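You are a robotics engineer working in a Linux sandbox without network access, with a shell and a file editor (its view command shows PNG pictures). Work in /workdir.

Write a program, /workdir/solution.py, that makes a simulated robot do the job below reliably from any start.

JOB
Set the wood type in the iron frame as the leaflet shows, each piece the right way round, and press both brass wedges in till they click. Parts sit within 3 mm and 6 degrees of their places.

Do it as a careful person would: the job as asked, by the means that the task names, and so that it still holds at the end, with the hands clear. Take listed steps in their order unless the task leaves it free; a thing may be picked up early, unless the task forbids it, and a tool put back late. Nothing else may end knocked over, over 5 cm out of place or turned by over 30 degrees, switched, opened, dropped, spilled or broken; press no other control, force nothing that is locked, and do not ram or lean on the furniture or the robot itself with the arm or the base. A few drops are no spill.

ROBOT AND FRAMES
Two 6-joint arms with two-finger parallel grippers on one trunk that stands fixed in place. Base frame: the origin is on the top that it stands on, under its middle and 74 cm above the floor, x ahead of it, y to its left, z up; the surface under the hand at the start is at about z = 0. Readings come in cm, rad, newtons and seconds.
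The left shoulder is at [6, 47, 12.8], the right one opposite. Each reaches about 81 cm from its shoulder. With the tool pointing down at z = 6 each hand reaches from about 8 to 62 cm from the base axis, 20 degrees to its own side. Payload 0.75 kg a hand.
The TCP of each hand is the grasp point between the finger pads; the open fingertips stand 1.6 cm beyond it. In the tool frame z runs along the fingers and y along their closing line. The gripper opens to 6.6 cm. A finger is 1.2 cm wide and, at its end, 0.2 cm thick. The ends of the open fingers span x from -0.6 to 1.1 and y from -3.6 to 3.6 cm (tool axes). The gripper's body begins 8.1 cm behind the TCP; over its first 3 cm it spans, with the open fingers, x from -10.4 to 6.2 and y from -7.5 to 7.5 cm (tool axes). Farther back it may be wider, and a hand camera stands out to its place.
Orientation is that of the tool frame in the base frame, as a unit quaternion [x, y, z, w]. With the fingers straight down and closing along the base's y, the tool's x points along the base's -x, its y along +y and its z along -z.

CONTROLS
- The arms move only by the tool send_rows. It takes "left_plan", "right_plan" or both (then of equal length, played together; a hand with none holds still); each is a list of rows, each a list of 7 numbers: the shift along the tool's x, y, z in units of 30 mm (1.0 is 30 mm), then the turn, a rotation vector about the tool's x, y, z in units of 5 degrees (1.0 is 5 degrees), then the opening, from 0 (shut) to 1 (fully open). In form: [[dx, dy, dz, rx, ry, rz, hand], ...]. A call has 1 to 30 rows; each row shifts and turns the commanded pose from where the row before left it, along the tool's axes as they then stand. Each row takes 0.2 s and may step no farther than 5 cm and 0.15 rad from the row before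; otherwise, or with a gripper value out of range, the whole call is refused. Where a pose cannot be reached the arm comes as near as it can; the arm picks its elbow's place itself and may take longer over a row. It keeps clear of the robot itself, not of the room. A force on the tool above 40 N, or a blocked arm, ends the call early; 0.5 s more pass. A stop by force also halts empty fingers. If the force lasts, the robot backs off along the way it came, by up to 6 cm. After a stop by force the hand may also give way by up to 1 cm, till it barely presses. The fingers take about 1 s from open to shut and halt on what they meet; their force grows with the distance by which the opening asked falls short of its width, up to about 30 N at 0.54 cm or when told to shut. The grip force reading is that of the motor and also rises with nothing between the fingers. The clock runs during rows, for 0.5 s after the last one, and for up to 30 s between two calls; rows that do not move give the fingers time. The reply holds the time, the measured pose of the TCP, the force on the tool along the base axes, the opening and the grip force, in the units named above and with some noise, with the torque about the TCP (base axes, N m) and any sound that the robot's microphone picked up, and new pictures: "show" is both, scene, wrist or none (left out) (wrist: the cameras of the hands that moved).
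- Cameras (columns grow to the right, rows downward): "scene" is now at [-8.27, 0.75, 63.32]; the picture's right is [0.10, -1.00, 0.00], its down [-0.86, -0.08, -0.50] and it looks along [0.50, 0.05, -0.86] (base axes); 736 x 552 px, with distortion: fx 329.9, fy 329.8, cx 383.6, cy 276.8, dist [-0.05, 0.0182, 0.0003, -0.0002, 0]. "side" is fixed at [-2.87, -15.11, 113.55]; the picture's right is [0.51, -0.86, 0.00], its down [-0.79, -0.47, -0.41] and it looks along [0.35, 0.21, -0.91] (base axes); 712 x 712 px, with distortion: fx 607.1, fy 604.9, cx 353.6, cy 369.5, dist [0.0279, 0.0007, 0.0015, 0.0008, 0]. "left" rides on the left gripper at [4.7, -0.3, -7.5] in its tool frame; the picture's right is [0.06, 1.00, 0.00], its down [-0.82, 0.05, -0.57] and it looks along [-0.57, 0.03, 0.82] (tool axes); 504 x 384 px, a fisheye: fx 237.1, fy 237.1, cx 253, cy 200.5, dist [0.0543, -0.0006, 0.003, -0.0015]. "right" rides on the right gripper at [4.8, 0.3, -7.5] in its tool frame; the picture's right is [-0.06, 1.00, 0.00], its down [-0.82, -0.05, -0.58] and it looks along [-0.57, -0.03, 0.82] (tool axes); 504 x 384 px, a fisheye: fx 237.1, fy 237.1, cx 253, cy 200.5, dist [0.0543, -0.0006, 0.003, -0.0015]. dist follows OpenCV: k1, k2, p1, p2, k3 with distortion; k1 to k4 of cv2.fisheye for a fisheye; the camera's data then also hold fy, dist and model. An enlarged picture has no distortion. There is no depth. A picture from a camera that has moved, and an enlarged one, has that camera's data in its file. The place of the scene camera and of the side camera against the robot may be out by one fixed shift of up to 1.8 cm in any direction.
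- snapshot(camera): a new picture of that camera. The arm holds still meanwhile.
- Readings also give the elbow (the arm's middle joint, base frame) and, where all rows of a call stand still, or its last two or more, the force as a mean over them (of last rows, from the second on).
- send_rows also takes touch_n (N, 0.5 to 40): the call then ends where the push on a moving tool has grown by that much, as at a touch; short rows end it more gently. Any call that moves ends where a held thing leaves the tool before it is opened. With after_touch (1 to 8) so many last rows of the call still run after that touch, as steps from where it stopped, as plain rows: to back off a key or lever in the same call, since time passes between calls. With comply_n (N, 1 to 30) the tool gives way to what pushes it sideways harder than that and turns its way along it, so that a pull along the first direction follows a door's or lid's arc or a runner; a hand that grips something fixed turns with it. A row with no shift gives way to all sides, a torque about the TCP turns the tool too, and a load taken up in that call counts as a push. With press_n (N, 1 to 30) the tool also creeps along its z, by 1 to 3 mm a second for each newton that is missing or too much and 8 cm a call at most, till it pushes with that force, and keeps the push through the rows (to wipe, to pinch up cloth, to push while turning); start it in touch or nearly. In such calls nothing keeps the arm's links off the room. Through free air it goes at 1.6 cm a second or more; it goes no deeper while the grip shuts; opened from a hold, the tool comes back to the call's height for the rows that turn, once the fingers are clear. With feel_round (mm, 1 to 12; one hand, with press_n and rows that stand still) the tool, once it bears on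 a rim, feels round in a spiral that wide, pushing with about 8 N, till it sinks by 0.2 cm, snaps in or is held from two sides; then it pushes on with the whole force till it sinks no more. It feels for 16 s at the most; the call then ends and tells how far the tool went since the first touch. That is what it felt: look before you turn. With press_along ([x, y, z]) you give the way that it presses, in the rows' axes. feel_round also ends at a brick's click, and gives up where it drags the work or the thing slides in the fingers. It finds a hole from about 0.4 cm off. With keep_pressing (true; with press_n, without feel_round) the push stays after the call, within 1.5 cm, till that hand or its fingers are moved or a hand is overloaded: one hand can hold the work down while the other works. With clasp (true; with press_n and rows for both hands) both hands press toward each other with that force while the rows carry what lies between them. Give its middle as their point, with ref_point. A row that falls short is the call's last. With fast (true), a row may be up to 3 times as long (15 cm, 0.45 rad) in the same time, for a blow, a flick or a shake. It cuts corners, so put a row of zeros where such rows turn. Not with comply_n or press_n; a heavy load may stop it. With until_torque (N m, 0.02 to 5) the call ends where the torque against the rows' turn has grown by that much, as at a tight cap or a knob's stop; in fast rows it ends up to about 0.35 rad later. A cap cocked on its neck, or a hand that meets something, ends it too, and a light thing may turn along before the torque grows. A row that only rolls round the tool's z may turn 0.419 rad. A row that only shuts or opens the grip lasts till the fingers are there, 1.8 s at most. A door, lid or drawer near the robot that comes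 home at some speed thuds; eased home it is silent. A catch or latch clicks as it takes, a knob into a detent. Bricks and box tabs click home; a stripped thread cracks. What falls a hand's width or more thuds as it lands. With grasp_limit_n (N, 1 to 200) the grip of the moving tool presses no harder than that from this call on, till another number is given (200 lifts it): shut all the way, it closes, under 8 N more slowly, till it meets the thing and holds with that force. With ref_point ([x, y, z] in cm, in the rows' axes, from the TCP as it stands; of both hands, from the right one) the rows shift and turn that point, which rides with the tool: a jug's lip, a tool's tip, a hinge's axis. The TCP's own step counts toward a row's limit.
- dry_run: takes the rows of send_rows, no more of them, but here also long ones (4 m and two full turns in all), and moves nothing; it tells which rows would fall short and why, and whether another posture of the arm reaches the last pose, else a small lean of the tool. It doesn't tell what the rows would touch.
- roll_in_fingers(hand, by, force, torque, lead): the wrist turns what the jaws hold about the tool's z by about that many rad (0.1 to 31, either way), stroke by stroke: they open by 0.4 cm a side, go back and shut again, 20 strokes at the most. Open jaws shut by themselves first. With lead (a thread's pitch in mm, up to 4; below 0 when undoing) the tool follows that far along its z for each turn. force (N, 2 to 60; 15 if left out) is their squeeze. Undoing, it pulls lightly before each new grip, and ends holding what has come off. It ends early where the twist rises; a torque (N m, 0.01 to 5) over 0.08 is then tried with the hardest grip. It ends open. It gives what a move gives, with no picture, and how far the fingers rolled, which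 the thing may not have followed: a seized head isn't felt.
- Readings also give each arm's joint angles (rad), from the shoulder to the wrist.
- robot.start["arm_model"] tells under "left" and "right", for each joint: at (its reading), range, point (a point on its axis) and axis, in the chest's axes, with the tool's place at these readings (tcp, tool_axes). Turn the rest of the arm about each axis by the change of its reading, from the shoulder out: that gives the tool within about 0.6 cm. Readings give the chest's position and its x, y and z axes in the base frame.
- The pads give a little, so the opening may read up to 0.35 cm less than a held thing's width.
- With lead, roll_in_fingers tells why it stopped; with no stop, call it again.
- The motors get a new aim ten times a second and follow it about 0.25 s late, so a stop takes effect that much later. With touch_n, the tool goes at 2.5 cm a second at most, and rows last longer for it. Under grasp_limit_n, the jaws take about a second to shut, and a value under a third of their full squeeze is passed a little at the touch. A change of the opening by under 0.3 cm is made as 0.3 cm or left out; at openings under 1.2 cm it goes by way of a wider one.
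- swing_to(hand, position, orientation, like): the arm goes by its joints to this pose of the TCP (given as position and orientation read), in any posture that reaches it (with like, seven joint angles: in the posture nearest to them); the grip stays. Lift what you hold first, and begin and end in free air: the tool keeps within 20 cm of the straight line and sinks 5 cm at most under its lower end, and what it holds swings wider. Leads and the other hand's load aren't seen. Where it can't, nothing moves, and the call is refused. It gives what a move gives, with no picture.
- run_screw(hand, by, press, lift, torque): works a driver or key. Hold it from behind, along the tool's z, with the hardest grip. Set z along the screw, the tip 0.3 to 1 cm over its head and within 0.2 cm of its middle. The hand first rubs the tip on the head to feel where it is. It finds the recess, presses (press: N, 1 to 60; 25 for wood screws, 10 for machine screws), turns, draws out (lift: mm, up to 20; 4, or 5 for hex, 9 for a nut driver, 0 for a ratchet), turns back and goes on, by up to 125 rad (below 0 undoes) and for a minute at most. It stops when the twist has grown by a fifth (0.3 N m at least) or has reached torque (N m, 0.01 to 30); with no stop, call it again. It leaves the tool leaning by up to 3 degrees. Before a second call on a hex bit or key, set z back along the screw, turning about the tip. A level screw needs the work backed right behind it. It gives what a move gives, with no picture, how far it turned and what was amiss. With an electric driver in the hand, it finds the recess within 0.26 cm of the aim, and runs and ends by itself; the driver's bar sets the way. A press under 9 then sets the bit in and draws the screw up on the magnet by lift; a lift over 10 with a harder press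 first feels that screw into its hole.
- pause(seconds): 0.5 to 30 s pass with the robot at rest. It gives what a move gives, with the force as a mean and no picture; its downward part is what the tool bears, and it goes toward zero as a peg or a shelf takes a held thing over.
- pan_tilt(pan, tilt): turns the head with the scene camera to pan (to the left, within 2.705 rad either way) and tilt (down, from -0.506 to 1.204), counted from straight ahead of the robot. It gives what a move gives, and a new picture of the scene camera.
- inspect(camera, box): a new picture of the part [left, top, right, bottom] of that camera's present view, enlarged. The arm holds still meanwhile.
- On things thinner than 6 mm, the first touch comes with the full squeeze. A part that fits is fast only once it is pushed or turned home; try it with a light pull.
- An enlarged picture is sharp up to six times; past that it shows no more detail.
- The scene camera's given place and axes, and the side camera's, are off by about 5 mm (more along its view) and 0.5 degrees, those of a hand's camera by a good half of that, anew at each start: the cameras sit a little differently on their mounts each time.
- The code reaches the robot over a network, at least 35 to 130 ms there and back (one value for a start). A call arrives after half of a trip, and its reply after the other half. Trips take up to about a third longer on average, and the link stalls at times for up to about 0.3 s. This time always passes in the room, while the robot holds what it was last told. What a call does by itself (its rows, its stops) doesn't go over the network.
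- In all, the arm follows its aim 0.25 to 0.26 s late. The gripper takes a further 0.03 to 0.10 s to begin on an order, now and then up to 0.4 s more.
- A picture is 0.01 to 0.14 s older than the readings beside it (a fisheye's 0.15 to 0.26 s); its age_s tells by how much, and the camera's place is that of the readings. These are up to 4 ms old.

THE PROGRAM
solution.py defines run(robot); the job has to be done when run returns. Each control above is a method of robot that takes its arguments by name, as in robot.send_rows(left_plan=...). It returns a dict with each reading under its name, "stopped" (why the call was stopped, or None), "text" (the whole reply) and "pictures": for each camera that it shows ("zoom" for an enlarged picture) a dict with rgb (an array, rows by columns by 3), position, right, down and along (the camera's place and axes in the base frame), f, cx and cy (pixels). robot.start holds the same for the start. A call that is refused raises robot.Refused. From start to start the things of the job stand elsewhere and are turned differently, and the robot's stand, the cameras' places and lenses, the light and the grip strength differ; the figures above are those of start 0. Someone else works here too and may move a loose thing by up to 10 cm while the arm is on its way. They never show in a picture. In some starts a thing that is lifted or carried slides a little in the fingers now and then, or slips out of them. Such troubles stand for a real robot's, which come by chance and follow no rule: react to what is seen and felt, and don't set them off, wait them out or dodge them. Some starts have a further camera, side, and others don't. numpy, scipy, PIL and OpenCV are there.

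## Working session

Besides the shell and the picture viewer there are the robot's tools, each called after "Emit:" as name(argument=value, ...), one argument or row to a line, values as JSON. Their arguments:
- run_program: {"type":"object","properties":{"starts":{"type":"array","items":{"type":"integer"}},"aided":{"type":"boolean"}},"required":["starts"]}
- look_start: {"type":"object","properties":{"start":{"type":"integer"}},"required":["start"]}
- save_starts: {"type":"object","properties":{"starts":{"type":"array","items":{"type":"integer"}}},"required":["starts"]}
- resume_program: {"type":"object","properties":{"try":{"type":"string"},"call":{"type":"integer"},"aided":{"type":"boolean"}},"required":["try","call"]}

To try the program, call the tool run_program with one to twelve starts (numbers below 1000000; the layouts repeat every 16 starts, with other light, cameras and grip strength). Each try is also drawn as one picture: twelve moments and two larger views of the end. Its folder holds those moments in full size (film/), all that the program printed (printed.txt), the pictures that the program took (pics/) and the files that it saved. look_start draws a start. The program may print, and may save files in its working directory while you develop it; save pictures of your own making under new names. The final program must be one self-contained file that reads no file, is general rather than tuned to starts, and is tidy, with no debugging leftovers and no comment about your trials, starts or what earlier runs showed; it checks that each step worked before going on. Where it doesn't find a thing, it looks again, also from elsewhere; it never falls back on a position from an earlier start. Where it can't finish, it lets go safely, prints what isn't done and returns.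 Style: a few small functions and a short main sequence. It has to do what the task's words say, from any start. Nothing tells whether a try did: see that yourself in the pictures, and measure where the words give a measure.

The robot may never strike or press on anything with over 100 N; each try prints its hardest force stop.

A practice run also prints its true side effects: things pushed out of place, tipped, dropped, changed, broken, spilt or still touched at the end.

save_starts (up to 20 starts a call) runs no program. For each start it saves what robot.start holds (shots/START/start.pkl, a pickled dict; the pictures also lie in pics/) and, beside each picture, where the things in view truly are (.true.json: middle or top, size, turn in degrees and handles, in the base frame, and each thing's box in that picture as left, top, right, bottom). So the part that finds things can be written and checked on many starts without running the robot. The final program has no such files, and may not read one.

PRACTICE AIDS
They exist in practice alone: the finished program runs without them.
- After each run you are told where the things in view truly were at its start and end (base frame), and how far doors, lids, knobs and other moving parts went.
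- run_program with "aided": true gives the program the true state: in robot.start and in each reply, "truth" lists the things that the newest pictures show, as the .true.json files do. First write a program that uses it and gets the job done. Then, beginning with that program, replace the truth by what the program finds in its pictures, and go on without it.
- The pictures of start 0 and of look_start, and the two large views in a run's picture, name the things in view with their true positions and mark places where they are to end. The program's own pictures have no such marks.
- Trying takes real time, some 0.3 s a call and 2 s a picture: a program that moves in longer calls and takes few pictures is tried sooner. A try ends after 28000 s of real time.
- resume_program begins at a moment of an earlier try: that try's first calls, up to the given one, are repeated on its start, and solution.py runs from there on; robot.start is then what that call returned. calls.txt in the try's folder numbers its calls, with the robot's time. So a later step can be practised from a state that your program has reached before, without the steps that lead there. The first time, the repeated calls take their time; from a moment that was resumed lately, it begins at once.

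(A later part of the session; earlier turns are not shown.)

```bash
cd /workdir && cat src/g_planning.py
```

```text
# ---------------------------------------------------------------- choosing grips and routes

CARRY_HEIGHT = 7.0  # of the fingertips over the table
HALF_TURN = flat(0, 0, 0, np.pi)
Move = namedtuple('Move', 'cost arm grip opening target final')


def grip_pose(point, closing, approach):
    return pose(point, np.column_stack([np.cross(closing, approach), closing, approach]))


def grip_width(piece, grip):
    return np.abs(grip[:3, 1]) @ piece.size


def lean_of(T):
    return math.acos(np.clip(-T[2, 2], -1, 1))


def plumb(T):
    """The hand's pose T turned about its closing line till the fingers point down."""
    return grip_pose(T[:3, 3], unit(T[:3, 1] * (1, 1, 0)), (0, 0, -1))


def carried(T):
    return raised(T, max(2.0, CARRY_HEIGHT - T[2, 3]))


def setting_grips(piece):
    """The hand's poses, in the piece's axes, that leave room to set the piece in the frame."""
    if piece.kind == 'wedge':
        for side, lean in product((1, -1), np.radians([0, 20, -20, 40, -40, 45, -45])):
            grip = grip_pose((0, 0, 0.3), (side, 0, 0), rot('x', lean) @ (0, 0, -1))
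            if grip[2, 0] > -0.4:
                yield grip
        return
    height = dict(stick=0.55, strip=1.3, block=1.15)[piece.kind] - piece.size[2] / 2
    for side, lean, x in product((1, -1), np.radians([0, 11, -11, 22, -22, 33, -33]), (0, 3, -3) if piece.size[0] > 10 else (0,)):
        yield grip_pose((x, 0, height + 0.5 * abs(math.sin(lean))), (0, side, 0), rot('y', lean) @ (0, 0, -1))


def loose_grips(piece):
    """The hand's poses, in the piece's axes, for moving the piece on the table or rolling it onto another face."""
    for axis, side, quarter, lean in product(range(3), (1, -1), range(4), (0, 19, 38, 52, 71)):
        approach = rot('xyz'[axis], np.radians(90 * quarter + lean)) @ np.eye(3)[axis - 1]
        for x in (0, 3, -3, 6, -6) if piece.size[0] > 10 else (0,):
            if piece.size[axis] < 5.5:
                yield grip_pose((x, 0, 0), side * np.eye(3)[axis], approach)


def strain(arm, T):
    """A cost for leaning the hand and stretching the arm."""
    return 2 * lean_of(T) + 12 * max(0, 1.2 - arm.joints_for(T)[2]) ** 2


def room_for(bench, arm, T, opening, obstacles, gap=0.12):
    """Whether the hand can come down to pose T with this opening."""
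    if abs(T[2, 1]) > 0.45 or lean_of(T) > 0.95 or not arm.reaches(arm.joints_for(T)):
        return False
    return all(bench.allows(arm, arm.joints_for(P), opening, obstacles, gap) for P in (T, raised(T, 1.5), carried(T)))


def opening_for(bench, arm, T, width, obstacles):
    """The widest useful opening with which the hand can come down to T, if any."""
    for spare in (1.6, 1.0, 0.6):
        if room_for(bench, arm, T, min(FULL_WIDTH, width + spare), obstacles):
            return min(FULL_WIDTH, width + spare)
    return None


def ways_in(bench, piece, obstacles):
    """(cost, arm, grip, seat) for all the ways in which a hand can set the piece."""
    ways = []
    for arm, grip, turn in product(bench.arms, setting_grips(piece), [np.eye(4), HALF_TURN][:1 + piece.symmetric]):
        T = bench.frame @ piece.seat @ turn @ grip
        spare = abs(arm.joints_for(T)[5]) < 2.8 and arm.joints_for(T)[2] > 0.62
        if spare and room_for(bench, arm, T, grip_width(piece, grip) + 0.4, obstacles, gap=-0.1):
            ways.append((strain(arm, T) + 0.2 * abs(grip[0, 3]), arm, grip, piece.seat @ turn))
    return sorted(ways, key=lambda way: way[0])


def direct_move(bench, piece, at, ways, obstacles):
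    """The best move that takes the piece from pose `at` into the frame, if any."""
    moves = []
    for cost, arm, grip, seat in ways:
        if moves and cost > min(move.cost for move in moves):
            break
        T = at @ grip
        opening = opening_for(bench, arm, T, grip_width(piece, grip), obstacles)
        if opening:
            roll = abs(arm.joints_for(T)[5] - arm.joints_for(bench.frame @ seat @ grip)[5])
            cost += 0.3 * strain(arm, T) + 0.05 * roll + 0.5 * (grip_width(piece, grip) + 1.6 - opening)
            moves.append(Move(cost, arm, grip, opening, seat, True))
    return min(moves, key=lambda move: move.cost, default=None)


def free_poses(bench, piece, rest, obstacles):
    """Poses on a given face, with room all round, on the open table; those near the frame first."""
    spots = sorted(product(np.arange(14, 45, 5), np.arange(-44, 45, 4)),
                   key=lambda spot: np.linalg.norm(spot - bench.frame[:2, 3] + (6, 0)))
    halo = np.vstack([piece.hull + shift for shift in np.r_[np.eye(3), -np.eye(3)] * 2.5])
    for (x, y), yaw in product(spots, np.radians([0, 90, 180, 270, 45, 135, 225, 315])):
        T = resting(piece, rest, x, y, yaw)
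        points = apply(T, halo) * (1, 1, 0) + (0, 0, 1)
        if bench.in_the_open(points) and bench.clearance(points, obstacles) > 0.3:
            yield T


def quarter_turns(T):
    return int(round(1 - T[2, 2]))


def relay_move(bench, piece, ways, obstacles):
    """The best move to a free spot from which the piece can go into the frame, or that turns it nearer to upright."""
    holds = []
    for arm, grip in product(bench.arms, loose_grips(piece)):
        opening = opening_for(bench, arm, piece.pose @ grip, grip_width(piece, grip), obstacles)
        if opening:
            holds.append((strain(arm, piece.pose @ grip) + 0.2 * abs(grip[0, 3]) - 0.5 * (opening - grip_width(piece, grip)),
                          arm, grip, opening))
    holds.sort(key=lambda hold: hold[0])
    now = levelled(piece.pose)[:3, :3]
    rests = [now] + [UPRIGHT] * (quarter_turns(now) == 1) + (ON_FLANK + ON_SIDE) * (quarter_turns(now) == 2)
    for rest in rests:
        moves = []
        for T in islice(free_poses(bench, piece, rest, obstacles), 500):
            onward = direct_move(bench, piece, T, ways, obstacles)
            if onward or quarter_turns(rest) < quarter_turns(now):
                for cost, arm, grip, opening in holds:
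                    if room_for(bench, arm, T @ grip, grip_width(piece, grip) + 1.0, obstacles):
                        cost += strain(arm, T @ grip) + (onward.cost if onward else 5) + 0.01 * len(moves)
                        moves.append(Move(cost, arm, grip, opening, T, False))
                        break
            if len(moves) > 25:
                break
        if moves:
            return min(moves, key=lambda move: move.cost)
    return None


def next_move(bench, piece):
    obstacles = bench.obstacles(but=piece)
    ways = ways_in(bench, piece, obstacles)
    move = direct_move(bench, piece, piece.pose, ways, obstacles) or relay_move(bench, piece, ways, obstacles)
    if move is None:
        raise Trouble(f'no hand can get at the {piece.name}')
    return move


def route(bench, arm, end):
    """Joints along a free way to the joints `end`, if there is one."""
    start, obstacles = arm.aim, bench.obstacles(but=arm.held)
    load = apply(arm.hold, arm.held.hull) if arm.held else None
    opening = arm.width if arm.held else max(arm.width, arm.opening)

    def lifted(q, by):
        return np.r_[arm.joints_for(raised(arm.hand(q), by))[:5], q[5]]

    def over(x, y, z, q):
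        return np.r_[arm.joints_for(pose((x, y, z), DOWN))[:5], q[5]]

    def length(stops):
        return sum(len(arm.line(a, b, 4)) + 3 for a, b in zip([start] + stops, stops + [end]))

    def detours():
        yield []
        yield from ([lifted(start, by), lifted(end, by)] for by in (2, 5))
        spots = list(product((20, 28, 36), np.sign(arm.shoulder[1]) * np.arange(0, 51, 10), (9, 15)))
        yield from sorted(([over(*spot, (start + end) / 2)] for spot in spots), key=length)
        yield from sorted(([over(*spot, start), over(*spot, end)] for spot in spots), key=length)

    near = 0.05 + np.array([0.5 * (arm.hand(q)[2, 3] > CARRY_HEIGHT - 0.5) for q in (start, end)]).min()
    for stops in detours():
        path = [q for a, b in zip([start] + stops, stops + [end]) for q in arm.line(a, b, 3)]
        inner = [q for q in path if min(np.abs(q - start).max(), np.abs(q - end).max()) > 0.04]
        if all(bench.allows(arm, q, opening, obstacles, near, load) for q in inner):
            trace('route', arm.side, len(stops), len(path))  #D
            return path
    return None
```

```bash
cd /workdir && cat src/h_actions.py
```

```text
# ---------------------------------------------------------------- moving about and looking

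def home(arm):
    return pose((26, arm.shoulder[1] * 0.93, 32), DOWN)


def park(bench, arm):
    """Take the arm up and aside, out of the way of the other arm and the head's view."""
    if arm.parked:
        return
    rise(arm)
    end, up = arm.joints_for(home(arm)), arm.joints_for(raised(arm.pose, max(0, 25 - arm.pose[2, 3])))
    path = None if bench.heights is None else route(bench, arm, end)
    arm.follow(path or arm.line(arm.aim, up, 3) + arm.line(up, end, 3))
    arm.parked = True


def rise(arm):
    T = arm.hand(arm.aim)
    if T[2, 3] < CARRY_HEIGHT - 0.3:
        arm.glide(raised(T, CARRY_HEIGHT - T[2, 3]), step=1.0)


def travel(bench, arm, T):
    for other in bench.arms:
        if other is not arm:
            park(bench, other)
    rise(arm)
    path = route(bench, arm, arm.joints_for(T))
    if path is None:
        raise Trouble(f'the {arm.side} arm has no free way')
    arm.follow(path)
    if np.linalg.norm(arm.miss()) > 1.5:
        arm.command, arm.aim = None, arm.joints
        raise Trouble(f'the {arm.side} arm did not get where it was sent')


def lower(arm, T):
    """Come down to pose T, which should be in free air."""
    if np.abs(arm.joints_for(T) - arm.aim).max() > 0.6:
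        raise Trouble(f'the {arm.side} hand would have to swing round too low down')
    arm.glide(T)
    if arm.miss()[2] > 0.45:
        raise Trouble(f'the {arm.side} hand met something on its way down')
    arm.settle()


def hand_view(arm, box=None):
    """A view from the hand, the camera's pose, and the things in the hand that hide parts of it."""
    view, joints = arm.look(box)
    hiding = [(finger_cover(round(arm.width, 1)), inv(arm.mount))]
    return view, arm.hand(joints) @ arm.mount, hiding, joints


def sight_frame(bench, arm, angle=0.0, looked=None):
    """Look at the frame, which may be `angle` off where it is expected, and learn the arm's errors from it."""
    view, camera, hiding, joints = looked or hand_view(arm)
    others = hiding + bench.bodies(camera) + ([(arm.held.cover, inv(arm.mount) @ arm.hold)] if arm.held else [])
    T = inv(camera) @ bench.frame
    if angle:
        T = search(view, FRAME, T, angle, [20 * angle] * 3 + [1.5 * angle] * 3, others).pose
    fit = Fit(view, FRAME, T, [0.15] * 3 + [0.008] * 3, others, reaches=(5, 4, 3, 2, 2))
    trace('frame', arm.side, fit.share, fit.count, untwist(inv(bench.frame) @ camera @ fit.pose) * [1, 1, 1, 57, 57, 57])  #D
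    keep('frame', fit.pose)  #D
    if fit.share > 0.5 and fit.count > 60:
        arm.learn(joints, fit, bench.frame)


def sight_fingers(arm):
    """Find where the hand's camera sits from how it sees the fingertips."""
    shape = fingertips(arm.width)
    box = View(arm.robot.start['pictures'][arm.side]).box_round(apply(inv(arm.mount), shape.corners) * (1.15, 1.15, 1), 0.3)
    view, _ = arm.look(box)
    turns = [pose(shift) @ inv(arm.mount) for shift in product(np.arange(-1, 1.01, 0.1), np.arange(-1, 1.01, 0.1), (-0.5, 0, 0.5))]
    T = turns[Edges(view, shape, inv(arm.mount)).scores(np.array(turns), 4).argmax()]
    fit = Fit(view, shape, T, [0.5] * 3 + [0.002] * 3, reaches=(14, 8, 5, 3, 2, 2))
    trace('fingers', arm.side, fit.share, untwist(inv(fit.pose) @ inv(arm.mount)))  #D
    if fit.share > 0.6:
        arm.mount = inv(fit.pose)
    return fit.share > 0.6


def calibrate(bench, arm):
    """Learn where the fingers truly are by looking at them and at the frame from several sides."""
    spot = bench.frame[:3, 3] + 5 * unit((arm.shoulder - bench.frame[:3, 3]) * (1, 1, 0))
    inward, fingers_seen, obstacles = math.atan2(*(spot - arm.shoulder)[1::-1]), False, bench.obstacles()
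    arm.set_fingers(4.5)
    for yaw, lean, distance in ((0, 0, 25), (70, 0, 21), (140, -20, 19), (30, -30, 19), (-40, 0, 17), (-90, -20, 19),
                                (-140, -20, 19), (0, 0, 17)):
        turn = rot('z', inward + np.radians(yaw)) @ DOWN @ rot('y', -np.radians(lean))
        T = pose(spot - turn @ (arm.mount[:3, 3] + distance * arm.mount[:3, 2]), turn)
        if not bench.allows(arm, arm.joints_for(T), FULL_WIDTH, obstacles, finger_gap=1.5):
            continue
        travel(bench, arm, T)
        fingers_seen = fingers_seen or sight_fingers(arm)
        if fingers_seen:
            sight_frame(bench, arm, (0.14, 0.08, 0.05, 0.03)[min(3, len(arm.sightings))])
    if len(arm.sightings) < 3:
        raise Trouble(f'the {arm.side} hand could not make out the frame')


def sight_piece(bench, arm, piece, slide=0.0):
    """Look at a resting piece that may be `slide` off, and correct its pose; whether it was seen."""
    view, camera, hiding, _ = hand_view(arm)
    T = piece.pose
    if slide:
        places = apply(T, piece.hull)[:, :2]
        chart = Chart(view, camera, places.min(0) - slide, places.max(0) + slide, 7, hiding, level=T[2, 3])
        turns = np.arange(-4, 5) * (0.02 if piece.size[0] > 10 else 0.08)
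        T = chart.match(piece.shape, [pose(T[:3, 3], rot('z', turn) @ T[:3, :3]) for turn in turns])[2]
    T, fit = fit_resting(view, camera, piece, T, hiding + bench.bodies(camera, piece, frame=True), either_way=slide > 1)
    trace('piece', piece.name, fit.share, fit.count, T[:3, 3], T[:3, 3] - piece.pose[:3, 3])  #D
    keep('piece', piece.name, fit.pose)  #D
    if fit.share > 0.5:
        piece.pose = T
    return fit.share > 0.5


def sight_held(bench, arm, looked=None):
    """Find how the held piece now sits between the fingers."""
    view, camera, hiding, _ = looked or hand_view(arm)
    piece, others = arm.held, hiding + bench.bodies(camera, frame=True)
    across = np.abs(arm.hold[1, :3]).round()
    spread, gripped = np.r_[0.15 - 0.1 * across, 0.006 + 0.2 / piece.size[0] * across], inv(arm.mount) @ arm.first_hold
    fit = Fit(view, piece.shape, gripped, spread, others, reaches=(8, 6, 4, 2, 2))
    if fit.share < 0.7:
        slips = [inv(arm.mount) @ pose((x, 0, z), rot('y', turn)) @ arm.first_hold for x, z, turn in
                 product(np.arange(-1.5, 1.6, 0.15), np.arange(-0.45, 1.1, 0.15), np.arange(-8, 9) * 0.25 / piece.size[0])]
        scores = Edges(view, piece.shape, gripped, others).scores(np.array(slips), 3)
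        slipped = Fit(view, piece.shape, slips[scores.argmax()], spread, others)
        trace('   slip?', fit.share, fit.count, slipped.share, slipped.count)  #D
        if slipped.count > 1.2 * fit.count:
            fit, arm.first_hold = slipped, arm.mount @ slipped.pose
    trace('held', piece.name, fit.share, fit.count, untwist(inv(gripped) @ fit.pose) * [1, 1, 1, 57, 57, 57])  #D
    keep('held', piece.name, fit.pose)  #D
    if fit.share < 0.4:
        raise Trouble(f'the {piece.name} cannot be made out in the hand')
    arm.hold = arm.mount @ fit.pose


# ---------------------------------------------------------------- handling the pieces

def pick(bench, piece, move):
    arm, width = move.arm, grip_width(piece, move.grip)
    arm.opening = move.opening
    above = carried(piece.pose @ move.grip)
    if lean_of(above) > 0.5 and bench.allows(arm, arm.joints_for(plumb(above)), arm.opening, bench.obstacles()):
        above = plumb(above)
    travel(bench, arm, above)
    before = piece.pose
    if not sight_piece(bench, arm, piece, slide=2.5) or (piece.pose[:3, :3] * before[:3, :3]).sum() < 2.5:
        raise Trouble(f'the {piece.name} is not where it was')
    if lean_of(piece.pose @ move.grip) > lean_of(above) + 0.1:
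        travel(bench, arm, carried(piece.pose @ move.grip))
    lower(arm, raised(piece.pose @ move.grip, 1.4))
    if not sight_piece(bench, arm, piece, slide=0.8) and lean_of(arm.pose) < 0.5:
        raise Trouble(f'the {piece.name} is not where it was')
    lower(arm, piece.pose @ move.grip)
    hold = inv(arm.pose) @ piece.pose
    arm.set_fingers(0)
    trace('gripped', piece.name, arm.width, width, untwist(hold @ move.grip) * [1, 1, 1, 57, 57, 57])  #D
    if not width - 0.5 < arm.width < width + 0.25:
        arm.set_fingers(move.opening)
        raise Trouble(f'the fingers missed the {piece.name}')
    square = inv(move.grip)
    arm.held, arm.hold, piece.pose, piece.placed = piece, pose(hold[:3, 3] * (1, 0, 1), square[:3, :3]), None, False
    arm.first_hold = arm.hold
    rise(arm)


def let_go(arm, spare):
    piece = arm.held
    piece.pose, arm.held = levelled(arm.pose @ arm.hold), None
    arm.set_fingers(arm.width + spare)
    arm.aim = arm.joints


def put_down(bench, arm, T):
    """Lay the held piece on the table at pose T."""
    travel(bench, arm, carried(T @ inv(arm.hold)))
    sight_held(bench, arm)
    lower(arm, raised(T @ inv(arm.hold), 0.8))
    arm.glide(raised(T @ inv(arm.hold), -0.1), step=0.3)
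    let_go(arm, 1.2)
    rise(arm)


def lay_aside(bench, arm):
    """Put down what the hand holds, if it still does."""
    piece = arm.held
    arm.set_fingers(0)
    if arm.width < grip_width(piece, inv(arm.hold)) - 0.6:
        arm.held = None
        return
    rise(arm)
    obstacles = bench.obstacles()
    for T in free_poses(bench, piece, levelled(arm.pose @ arm.hold)[:3, :3], obstacles):
        if room_for(bench, arm, T @ inv(arm.hold), arm.width + 1.2, obstacles):
            return put_down(bench, arm, T)
    raise Trouble(f'there is no room to put the {piece.name} down')


def entry(piece, seat, way):
    """The poses, in the frame's axes, that lead a piece to its seat: first in free air, then along the walls.

    A piece that fits closely between two walls goes in with one end first (`way` tells which), is slid to that
    wall and levelled."""
    foot = pose((0, 0, -piece.size[2] / 2))

    def at(forward, aside, height, tilt=0.0):
        turn = Rotation.from_rotvec(way * tilt * piece.goal[:3, 1]).as_matrix() @ seat[:3, :3]
        return pose(seat[:3, 3] * (1, 1, 0) + way * forward * piece.goal[:3, 0] + (0, aside, height), turn) @ inv(foot)

    if piece.kind == 'block':
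        gap = way * min(0.6, (HALF_X - seat[0, 3] - piece.size[0] / 2) / 2)
        return [at(gap, 0, TYPE_HEIGHT + 0.5), at(gap, 0, WALL + 0.35)], [at(gap, 0, 0.25), at(-0.25 * way, 0, 0.25)]
    if piece.kind == 'wedge':
        tilt = math.asin(1.1 / piece.size[0])
        return ([at(-0.45, 0, TYPE_HEIGHT + 0.9, tilt), at(-0.45, 0, WALL + 0.9, tilt)],
                [at(-0.45, 0, WALL, tilt), at(0.35, 0, WALL, tilt), at(0.3, 0, WALL - 0.55), at(0.1, 0, 0.5)])
    aside = -np.sign(seat[1, 3]) if abs(seat[1, 3]) > 3 else 0
    return ([at(-0.7, aside, WALL + 1.5, 0.09)],
            [at(-0.7, aside, WALL - 0.1, 0.09), at(0.5, aside, WALL - 0.1, 0.09), at(0.45, aside, 0.4), at(0, aside, 0.2),
             at(0, -0.2 * aside, 0.15), at(0, -0.1 * aside, -0.05)])


def insert(bench, arm, seat):
    """Set the held piece on its seat in the frame."""
    piece = arm.held
    way = np.sign((piece.goal[:3, 0] @ (seat @ inv(arm.hold))[:3, :3]) @ (-1, 1, 0))
    for way in (way, -way, way):
        free, touching = entry(piece, seat, way)
        travel(bench, arm, carried(bench.frame @ free[0] @ inv(arm.hold)))
        sight_held(bench, arm)
        lower(arm, bench.frame @ free[0] @ inv(arm.hold))
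        looked = hand_view(arm)
        sight_held(bench, arm, looked)
        sight_frame(bench, arm, looked=looked)
        for T in free:
            lower(arm, bench.frame @ T @ inv(arm.hold))
        for T in touching:
            arm.glide(bench.frame @ T @ inv(arm.hold), step=0.4)
            trace('touch', untwist(inv(bench.frame) @ arm.pose @ arm.hold @ inv(T))[3:] * 57, (inv(bench.frame) @ arm.pose @ arm.hold)[:3, 3] - seat[:3, 3], 'aim', T[:3, 3] - seat[:3, 3], arm.force, arm.joints[2])  #D
            truth(bench, arm, piece)  #D
        sight_held(bench, arm)
        at = inv(bench.frame) @ arm.pose @ arm.hold
        trace('seated', at[:3, 3] - seat[:3, 3], untwist(at @ inv(seat))[3:] * 57)  #D
        if at[2, 3] < seat[2, 3] + 0.38:
            break
    else:
        rise(arm)
        raise Trouble(f'the {piece.name} does not go into the frame')
    let_go(arm, 0.6)
    piece.pose[2, 3] = STONE_TOP + piece.goal[2, 3]
    rise(arm)
    piece.placed = sight_piece(bench, arm, piece)
    trace('in frame', piece.name, untwist(inv(piece.goal) @ inv(bench.frame) @ piece.pose) * [1, 1, 1, 57, 57, 57])  #D
    truth(bench, arm, piece)  #D
    piece.placed = True


def bare_hand(bench, poses):
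    """The arm and the half turn about z with which shut fingers best reach poses given in the frame's axes."""
    choices = []
    for arm, turn, lean in product(bench.arms, (np.eye(4), HALF_TURN), np.radians([0, 10, 20])):
        outward = unit((bench.frame[:3, 3] - arm.shoulder) * (1, 1, 0))
        tipped = Rotation.from_rotvec(lean * np.cross(outward, (0, 0, 1))).as_matrix()
        hands = [pose((bench.frame @ T)[:3, 3], tipped @ (bench.frame @ T @ turn)[:3, :3]) for T in poses]
        joints = [arm.joints_for(T) for T in hands + [carried(hands[0])]]
        if all(arm.reaches(q) and bench.allows(arm, q, 0, bench.obstacles(), finger_gap=-2) for q in joints):
            choices.append((strain(arm, hands[0]) + 0.3 * arm.parked + 0.05 * abs(joints[0][5] - arm.aim[5]), arm, hands))
    if not choices:
        raise Trouble('no hand reaches into the frame')
    return min(choices, key=lambda choice: choice[0])[1:]


def reach_in(bench, points, way):
    """Bring shut fingers, closing along `way`, over the first of some points in the frame; the hand's poses at them."""
    arm, hands = bare_hand(bench, [grip_pose(point, way, (0, 0, -1)) for point in points])
    arm.opening = 0.0
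    travel(bench, arm, carried(hands[0]))
    sight_frame(bench, arm)
    return arm, hands


def push(bench, pieces, start, end):
    """Push pieces along the stone, with shut fingertips, from one point of the frame to another."""
    save_state(bench)  #D
    if start in bench.done:
        return
    bench.done.add(start)
    start, end = np.array(start), np.array(end)
    way = unit((end - start) * (1, 1, 0))
    arm, (above, first, last, back) = reach_in(bench, [(*start[:2], TYPE_HEIGHT + 0.3), start, end, end - 0.5 * way], way)
    lower(arm, above)
    lower(arm, raised(first, 0.6))
    arm.glide(first, last, step=0.3)
    trace('pushed', (inv(bench.frame) @ arm.pose)[:3, 3], end, arm.force)  #D
    arm.glide(back, step=0.3)
    rise(arm)
    for piece in pieces:
        piece.pose = bench.frame @ piece.goal
        truth(bench, arm, piece)  #D


def press(bench, wedge):
    """Press a wedge home; whether it clicked."""
    save_state(bench)  #D
    if wedge.name in bench.done:
        return
    bench.done.add(wedge.name)
    x, y = wedge.goal[:2, 3]
    arm, (above,) = reach_in(bench, [(x, y, wedge.size[2] + 1.2)], wedge.goal[:3, 1])
    lower(arm, above)
    for force in (6, 15, 25):
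        reply = arm.send([[0] * 7] * 12, press_n=force)
        trace('press', force, (inv(bench.frame) @ arm.pose)[:3, 3], reply['text'])  #D
    arm.send([[0, 0, -0.3, 0, 0, 0, 0]] * 6)
    arm.command, arm.aim = None, arm.joints
    rise(arm)
    wedge.pose = bench.frame @ wedge.goal


def set_piece(bench, piece):
    save_state(bench)  #D
    while not piece.placed:
        if piece.pose is None:
            raise Trouble(f'the {piece.name} was not found')
        move = next_move(bench, piece)
        trace('MOVE', piece.name, move.arm.side, 'final' if move.final else move.target[:3, 3], move.cost, move.opening,  #D
              np.degrees(lean_of(piece.pose @ move.grip)), np.degrees(lean_of(move.target @ move.grip)))  #D
        pick(bench, piece, move)
        if move.final:
            insert(bench, move.arm, move.target)
        else:
            put_down(bench, move.arm, move.target)


def get_ready(bench):
    """Empty and park the hands, find everything, and get to know the arms."""
    for arm in bench.arms:
        if arm.held:
            lay_aside(bench, arm)
    for arm in bench.arms:
        park(bench, arm)
    if bench.heights is None:
        bench.map_table()
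    bench.survey()
    for arm in bench.arms:
        if len(arm.sightings) < 3:
            calibrate(bench, arm)
            trace('errors', np.degrees(arm.errors[:6]), arm.errors[6:9], np.degrees(arm.errors[9:12]))  #D


def set_type(bench):
    """The leaflet's steps; those that are done already are passed over."""
    strip, far_stick, near_stick, *blocks, long_wedge, short_wedge = bench.pieces
    set_piece(bench, strip)
    set_piece(bench, far_stick)
    push(bench, [strip, far_stick], (0, -0.9, 0.7), (0, 1.9, 0.7))
    set_piece(bench, near_stick)
    for block in blocks:
        set_piece(bench, block)
    push(bench, [near_stick] + blocks, (0, -5.78, 1.0), (0, -4.4, 0.8))
    push(bench, blocks, (11.1, -0.2, 1.2), (10.0, -0.2, 1.2))
    for wedge in (long_wedge, short_wedge):
        set_piece(bench, wedge)
        press(bench, wedge)
    for arm in bench.arms:
        park(bench, arm)
    view, camera = bench.scene_view(0)
    bench.zoom(view, camera, bench.frame[:2, 3] - (9, 14), bench.frame[:2, 3] + (9, 14))


def run(robot):
    bench = Bench(robot)
    for _ in range(4):
        try:
            get_ready(bench)
            set_type(bench)
            return
        except (Trouble, robot.Refused) as trouble:
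            print(f'Looking again, because {trouble}.')
            trace('TROUBLE', trouble)  #D
```

```bash
cd /workdir && cat dev/build.py dev/tail_base.py dev/lib.py dev/util.py dev/data.py dev/ed.py dev/overlay.py dev/show.py; ls runs; nproc; free -g
```

```text
import sys,glob,re
tail=sys.argv[1] if len(sys.argv)>1 else 'dev'
parts=[open(f).read().rstrip()+'\n' for f in sorted(glob.glob('/workdir/src/*.py'))]
s='\n\n'.join(parts)
if tail=='final':
    s=''.join(l for l in s.splitlines(True) if not l.rstrip().endswith('#D'))
else:
    s+='\n\n'+open('/workdir/dev/tail_base.py').read()
    if tail!='dev': s+='\n\n'+open(f'/workdir/dev/tail_{tail}.py').read()
open('/workdir/solution.py','w').write(s)
compile(s,'solution.py','exec'); print('built',len(s.splitlines()),'lines')
import os
if os.path.exists('/workdir/dev/resume.txt'): os.remove('/workdir/dev/resume.txt')
if len(sys.argv)>3:
    open('/workdir/dev/resume.txt','w').write(f'/workdir/runs/{sys.argv[2]}/states.pkl'); open('/workdir/dev/resume_call.txt','w').write(sys.argv[3])
import pickle, traceback, time
_state={'t':0,'n':0,'truth':None}
def _fmt(a):
    if isinstance(a,np.ndarray): return np.array2string(a,precision=2,suppress_small=True,max_line_width=200,separator=' ').replace('\n','')
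    if isinstance(a,(float,np.floating)): return '%.2f'%a
    return str(a)
_out=open('trace.txt','w')
def trace(*a): print('[%d %.0f]'%(_state['n'],_state['t']),*map(_fmt,a),file=_out,flush=True)
class Log:
    def __init__(s,robot):
        s.r=robot; s.log=[]; s.start=robot.start; s.Refused=robot.Refused; s.add('start',{},robot.start)
    def add(s,name,kw,r):
        d={k:v for k,v in r.items() if k!='pictures'}
        d['pictures']={c:{k:v for k,v in p.items() if k!='rgb'} for c,p in r.get('pictures',{}).items()}
        s.log.append((name,kw,d)); _state['t']=r.get('t',_state['t']); _state['n']=len(s.log)-1
        if r.get('truth'): _state['truth']=r['truth']
        for k in r:
            if 'sound' in k and r[k]: trace('SOUND',r[k])
    def __getattr__(s,name):
        def f(**kw):
            r=getattr(s.r,name)(**kw); s.add(name,kw,r); return r
        return f
def truth(bench,arm,piece):
    if 'truth' not in arm.robot.start: return
    r={'truth':_state['truth']}; key=piece.name.replace(' block',' type').replace('far ','').replace('near ','').replace('diamond ','').replace(' wedge',' brass').lower()
    at=(arm.pose@arm.hold if arm.held is piece else piece.pose)[:3,3]
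    ts=sorted((t for t in r['truth'] if (' '+key) in ' '+t['name']),key=lambda t:np.linalg.norm(t['centre']-at))
    if ts: trace('   TRUE',ts[0]['name'],ts[0]['centre'],ts[0]['yaw'],'true-believed',bench.frame[:3,:3].T@(ts[0]['centre']-at))
import os
RESUME='/workdir/dev/resume.txt'
_resume=pickle.load(open(open(RESUME).read().strip(),'rb')) if os.path.exists(RESUME) else None
_saved={}
def save_state(bench):
    names=[p.name for p in bench.pieces]
    st=dict(bench={k:v for k,v in vars(bench).items() if k not in('robot','pieces','arms')},
        pieces=[{k:v for k,v in vars(p).items() if k not in('shape','cover')} for p in bench.pieces],
        arms=[{k:(v.name if k=='held' and v else v) for k,v in vars(a).items() if k!='robot'} for a in bench.arms],
        start={k:v for k,v in bench.robot.start.items() if k!='truth'})
    st['start']['pictures']={c:dict(p,rgb=np.zeros_like(p['rgb'][:,:,:3]) if 0 else p['rgb']) for c,p in st['start']['pictures'].items() if c in('left','right')}
    _saved[_state['n']+_offset]=pickle.dumps({k:v for k,v in st.items() if k!='start'}); _saved['start']=st['start']
_offset=0
if _resume:
    _n=int(open('/workdir/dev/resume_call.txt').read()); _offset=_n
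    _st=pickle.loads(_resume[_n]); _init=Bench.__init__; _ready=get_ready
    def _restore(s,robot):
        now=robot.start; robot.start=_resume['start']; _init(s,robot); vars(s).update(_st['bench'])
        for p,d in zip(s.pieces,_st['pieces']): p.pose,p.placed=d['pose'],d['placed']; vars(p).update({k:v for k,v in d.items() if k in('snug','clicked','failures')})
        for a,d in zip(s.arms,_st['arms']):
            vars(a).update(d); a.held=next((p for p in s.pieces if p.name==d['held']),None)
        if 'truth' in now: robot.start=dict(robot.start,truth=now['truth'])
    Bench.__init__=_restore
    def get_ready(bench):
        global get_ready
        get_ready=_ready
_main=globals().get('run')
_keep={}
def keep(name,*a): _keep.setdefault(name,[]).append((_state['n'],)+a)
def run(robot):
    L=Log(robot); t0=time.process_time()
    try: _main(L)
    except Exception: traceback.print_exc(file=__import__('sys').stdout)
    finally:
        pickle.dump(_saved,open('states.pkl','wb')); pickle.dump(L.log,open('log.pkl','wb')); pickle.dump(_keep,open("keep.pkl","wb")); trace('cpu',time.process_time()-t0)
import glob,os
for _f in sorted(glob.glob('/workdir/src/*.py')): exec(compile(open(_f).read(),_f,'exec'))
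from util import *
np.set_printoptions(linewidth=200,suppress=True,precision=2)
def trace(*a): print(*a)
def keep(*a): pass
def draw(view,edges,img=None,found=None,scale=1):
    img=cv2.resize(view.rgb,None,fx=scale,fy=scale,interpolation=cv2.INTER_CUBIC) if img is None else img
    for i,p in enumerate(edges.pixels):
        c=(255,0,255) if edges.creases[i] else (0,255,0)
        q=((p+.5)*scale-.5)
        cv2.circle(img,tuple((q*16).astype(int)),12,c,-1,cv2.LINE_AA,4)
    return img
def truth(*a): pass
def save_state(*a): pass
import json, numpy as np, cv2, glob, pickle
from PIL import Image
def load(path):
    d=json.load(open(path.replace('.png','.json')))
    for k in ('position','right','down','along','dist'):
        if k in d: d[k]=np.array(d[k],float)
    d['rgb']=np.array(Image.open(path).convert('RGB'))
    return d
def save(a,name='pics/a.png'): Image.fromarray(np.clip(a,0,255).astype(np.uint8)).save('/workdir/'+name)
def grid(ims,nc,scale=1):
    h=max(i.shape[0] for i in ims); w=max(i.shape[1] for i in ims)
    nr=(len(ims)+nc-1)//nc
    o=np.zeros((nr*h,nc*w,3),np.uint8)
    for k,i in enumerate(ims):
        if i.ndim==2: i=np.dstack([i]*3)
        o[k//nc*h:k//nc*h+i.shape[0],k%nc*w:k%nc*w+i.shape[1]]=np.clip(i,0,255)
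    if scale!=1: o=cv2.resize(o,None,fx=scale,fy=scale,interpolation=cv2.INTER_AREA if scale<1 else cv2.INTER_CUBIC)
    return o
def load_run(run):
    """list of (name,kw,reply) with rgb filled in"""
    log=pickle.load(open(run+'/log.pkl','rb'))
    fs={}
    for f in sorted(glob.glob(run+'/pics/*.png')): fs.setdefault(f.split('_')[-1][:-4],[]).append(f)
    for n,kw,d in log:
        for c,p in d['pictures'].items():
            f=fs[c].pop(0); p['file']=f; p['rgb']=np.array(Image.open(f).convert('RGB'))
    return log
from lib import *
PIECES=leaflet_pieces()
BY={p.name:p for p in PIECES}
def piece_of(name):
    if 'stick' in name: return BY['far stick']
    if 'strip' in name: return BY['diamond strip']
    if 'wedge' in name: return BY[name.split()[0]+' wedge']
    w=name.split(); return BY[(w[1].upper() if w[0]=='letter' else w[0])+' block']
def true_poses(t):
    p=piece_of(t['name']); P=flat(*t['centre'][:2],0,np.radians(t['yaw']))
    if p.kind!='wedge': return [raised(P,p.size[2]/2)]
    return [P@flat(0,0,0.9,np.radians(a+(90 if 'short' in p.name else 0)))@pose(turn=rot('x',np.pi/2)) for a in (0,180)]
def things(log):
    T={}
    for n,kw,d in log:
        for t in d.get('truth') or []:
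            if not any(k in t['name'] for k in('card','leaflet','pad')): T[t['name'],tuple(t['centre'])]=t
    return list(T.values())
RUNS=sorted(glob.glob('/workdir/runs/00[78]_start*'),key=lambda s:int(s.split('start')[1]))
def sub(p,*pairs):
    p='/workdir/'+p; s=open(p).read()
    for a,b in zip(pairs[::2],pairs[1::2]):
        assert a in s,(p,a); s=s.replace(a,b)
    open(p,'w').write(s)
def between(p,a,b,new):
    p='/workdir/'+p; s=open(p).read(); i=s.index(a); j=s.index(b,i) if b else len(s)
    open(p,'w').write(s[:i]+new+s[j:])
from data import *
import sys
def overlay(run,calls,scale=2,crop=None):
    log=load_run('/workdir/runs/'+run); K=pickle.load(open('/workdir/runs/'+run+'/keep.pkl','rb')); ims=[]
    for n in calls:
        view=View(list(log[n][2]['pictures'].values())[0])
        img=cv2.resize(view.rgb,None,fx=scale,fy=scale,interpolation=cv2.INTER_CUBIC)
        for kind in ('held','piece','frame'):
            for e in K.get(kind,[]):
                if e[0]==n:
                    shape=FRAME if kind=='frame' else BY[e[1]].shape
                    E=Edges(view,shape,e[-1])
                    for p in E.pixels[::2]:
                        cv2.circle(img,tuple((((p+.5)*scale-.5)*16).astype(int)),10,(0,255,0) if kind!='frame' else (255,255,0),-1,cv2.LINE_AA,4)
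        if crop: img=img[int(crop[1]*scale):int(crop[3]*scale),int(crop[0]*scale):int(crop[2]*scale)].copy()
        cv2.putText(img,str(n),(5,20),0,0.7,(255,0,255),2); ims.append(img)
    return ims
if __name__=='__main__':
    crop=eval(sys.argv[2]); scale=float(sys.argv[3])
    ims=overlay(sys.argv[1],[int(a) for a in sys.argv[4:]],scale,crop)
    save(grid(ims,min(len(ims),max(1,1600//ims[0].shape[1]))))
import sys
from util import *
run=sys.argv[1]; ims=[]
for k in sys.argv[2:]:
    for f in sorted(glob.glob(f'/workdir/runs/{run}/pics/{int(k):03d}_*.png')):
        im=np.array(Image.open(f).convert('RGB')); im=cv2.resize(im,(504,384),interpolation=cv2.INTER_AREA)
        cv2.putText(im,k,(5,20),0,0.7,(255,255,0),2); ims.append(im)
save(grid(ims,min(3,len(ims))))
002_start0
003_start0
004_start0
005_start0
005_start16
006_start0
007_start1
007_start2
007_start3
007_start4
007_start5
007_start6
007_start7
007_start8
008_start10
008_start11
008_start12
008_start13
008_start14
008_start15
008_start9
009_start0
010_start0
011_start0
012_start0
013_start0
014_start0
014_start1
2
               total        used        free      shared  buff/cache   available
Mem:               3           0           3           0           0           3
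Swap:              0           0           0
```

```bash
cd /workdir && ls runs/014_start1 | head -20; grep -v -e match -e route -e settle runs/014_start1/trace.txt | tail -90 | cut -c1-260
```

```text
calls.txt
film
film.png
keep.pkl
log.pkl
pics
printed.txt
solution.py
states.pkl
trace.txt
left_grip_force: 0.0
left_joint angles: [0.147, -0.49, 0.0, 1.656, -0.04, 1.925, 0.133]
left_elbow: [-2.8, 48.29, 42.12]
right_position: [25.37, -10.55, 6.19]
right_orientation: [-0.681, 0.732, 0.014, -0.022]
right_force: [-1.0, -2.3, 7.0]
right_mean force: [-0.74, -0.89, 7.62]
right_wrist_torque: [-0.08, -0.01, 0.04]
right_width: 0.0
right_grip_force: 23.9
right_joint angles: [1.063, 0.319, 0.0, 1.71, 0.044, 1.147, -0.456]
right_elbow: [13.28, -33.81, 39.4]
right joints allow a turn about the tool's z of: [3.491, -2.618]
chest position: [-0.01, 0.0, 12.79]
chest axes: [[1.0, 0.0, 0.0001], [0.0, 1.0, 0.0], [-0.0001, 0.0, 1.0]]
head pan, tilt: [-0.599, 1.0]
[517 1083] press 15 [ 0.03 -5.27  2.29] t: 1083.0
left_position: [25.59, 44.87, 33.96]
left_orientation: [0.0, 0.999, 0.015, 0.028]
left_force: [-0.4, -1.1, -0.2]
left_mean force: [-0.12, -0.03, -0.03]
left_wrist_torque: [0.02, 0.02, 0.0]
left_width: 4.69
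left_grip_force: 0.1
left_joint angles: [0.147, -0.49, 0.0, 1.656, -0.04, 1.925, 0.133]
left_elbow: [-2.8, 48.29, 42.12]
right_position: [25.37, -10.6, 6.06]
right_orientation: [-0.681, 0.732, 0.014, -0.022]
right_force: [-1.9, -3.7, 19.3]
right_mean force: [-1.56, -2.65, 16.6]
right_wrist_torque: [-0.45, 0.17, 0.04]
right_width: 0.0
right_grip_force: 24.2
right_joint angles: [1.063, 0.318, 0.0, 1.716, 0.045, 1.141, -0.456]
right_elbow: [13.28, -33.88, 39.42]
right joints allow a turn about the tool's z of: [3.491, -2.618]
chest position: [-0.01, 0.0, 12.79]
chest axes: [[1.0, 0.0, 0.0002], [0.0, 1.0, -0.0001], [-0.0002, 0.0001, 1.0]]
head pan, tilt: [-0.599, 1.0]
heard: snap
[518 1086] press 25 [ 0.02 -5.27  2.3 ] t: 1086.0
left_position: [25.59, 44.87, 33.96]
left_orientation: [0.0, 0.999, 0.015, 0.028]
left_force: [0.3, 0.3, -0.1]
left_mean force: [0.01, -0.03, -0.02]
left_wrist_torque: [0.01, 0.0, 0.02]
left_width: 4.69
left_grip_force: 0.0
left_joint angles: [0.147, -0.49, 0.0, 1.656, -0.04, 1.925, 0.133]
left_elbow: [-2.8, 48.29, 42.12]
right_position: [25.37, -10.6, 6.06]
right_orientation: [-0.68, 0.732, 0.016, -0.019]
right_force: [-3.9, -6.9, 26.5]
right_mean force: [-3.33, -6.51, 26.94]
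right_wrist_torque: [-0.52, 0.13, 0.01]
right_width: 0.0
right_grip_force: 24.1
right_joint angles: [1.063, 0.316, 0.0, 1.721, 0.045, 1.134, -0.456]
right_elbow: [13.29, -33.9, 39.5]
right joints allow a turn about the tool's z of: [3.491, -2.618]
chest position: [-0.01, 0.0, 12.79]
chest axes: [[1.0, 0.0, 0.0002], [0.0, 1.0, -0.0001], [-0.0002, 0.0001, 1.0]]
head pan, tilt: [-0.599, 1.0]
[519 1088] MOVE short wedge right final 2.01 5.00 50.00 40.00
[524 1107] piece short wedge 0.84 98 [ 29.85 -57.02   0.86] [ 0.07  0.14 -0.04]
[531 1121] piece short wedge 0.52 69 [ 29.91 -56.82   0.61] [ 0.06  0.21 -0.25]
[535 1127] gripped short wedge 3.49 3.40 [ 0.03 -0.06 -0.01  0.02  0.3  -0.12]
[540 1146]    slip? 0.61 36 0.62 18
[540 1146] held short wedge 0.61 36 [-0.01  0.17  0.   -7.39 -0.01 -0.13]
[542 1149] held short wedge 0.92 24 [ 0.    0.14 -0.02  0.09  0.01  0.08]
[542 1149] frame right 0.76 152 [-0.01  0.01  0.02  0.07 -0.17 -0.15]
[546 1157] touch [-0.03  0.17  0.43] [-0.02 -0.06  0.75] aim [ 0.   -0.09  0.74] [0.2 0.7 2.3] 2.17
[546 1157]    TRUE short brass wedge [30.1, -21.1, 4.4] -90.00 true-believed [-0.7  -0.74 -0.05]
[547 1158] touch [-0.53 -0.11  0.46] [-0.1   0.24  0.76] aim [0.   0.71 0.74] [-10.8  -3.2   4.9] 2.15
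[547 1158]    TRUE short brass wedge [30.4, -21.1, 4.4] -90.00 true-believed [-0.62 -0.74 -0.06]
[549 1169] touch [-0.58  0.24  0.91] [-0.25  0.02  0.25] aim [0.   0.3  0.25] [ 3.6  2.5 -3.4] 2.34
[549 1169]    TRUE short brass wedge [30.1, -20.9, 3.8] -90.00 true-believed [-0.67 -0.82 -0.15]
[550 1170] touch [-0.02  0.38  0.65] [-0.32  0.   -0.04] aim [ 0.   0.1 -0.1] [0.5 1.4 3.7] 2.35
[550 1170]    TRUE short brass wedge [30.1, -20.9, 3.6] -90.00 true-believed [-0.6  -0.8  -0.06]
[551 1170]    slip? 0.25 14 0.00 0
[551 1170] held short wedge 0.25 14 [ 0.01  0.34 -0.03 -1.19  0.    0.06]
[551 1170] TROUBLE the short wedge cannot be made out in the hand
[557 1193]    slip? 0.50 30 0.99 93
[557 1193] held short wedge 0.99 93 [-0.01  0.06 -0.63 -7.81 -0.01 -0.01]
[564 1211] scene 0.00 0.99
[565 1211] MOVE short wedge right final 0.03 5.00 0.00 0.00
[568 1221] piece short wedge 0.60 60 [ 13.81 -11.56   1.13] [0.02 0.2  0.03]
[571 1225] piece short wedge 0.62 62 [ 13.8  -11.56   1.07] [-0.01 -0.   -0.06]
[573 1228] gripped short wedge 3.32 3.40 [-0.01 -0.   -0.06 -0.14 -0.27  0.58]
[576 1236] cpu 24.97
```

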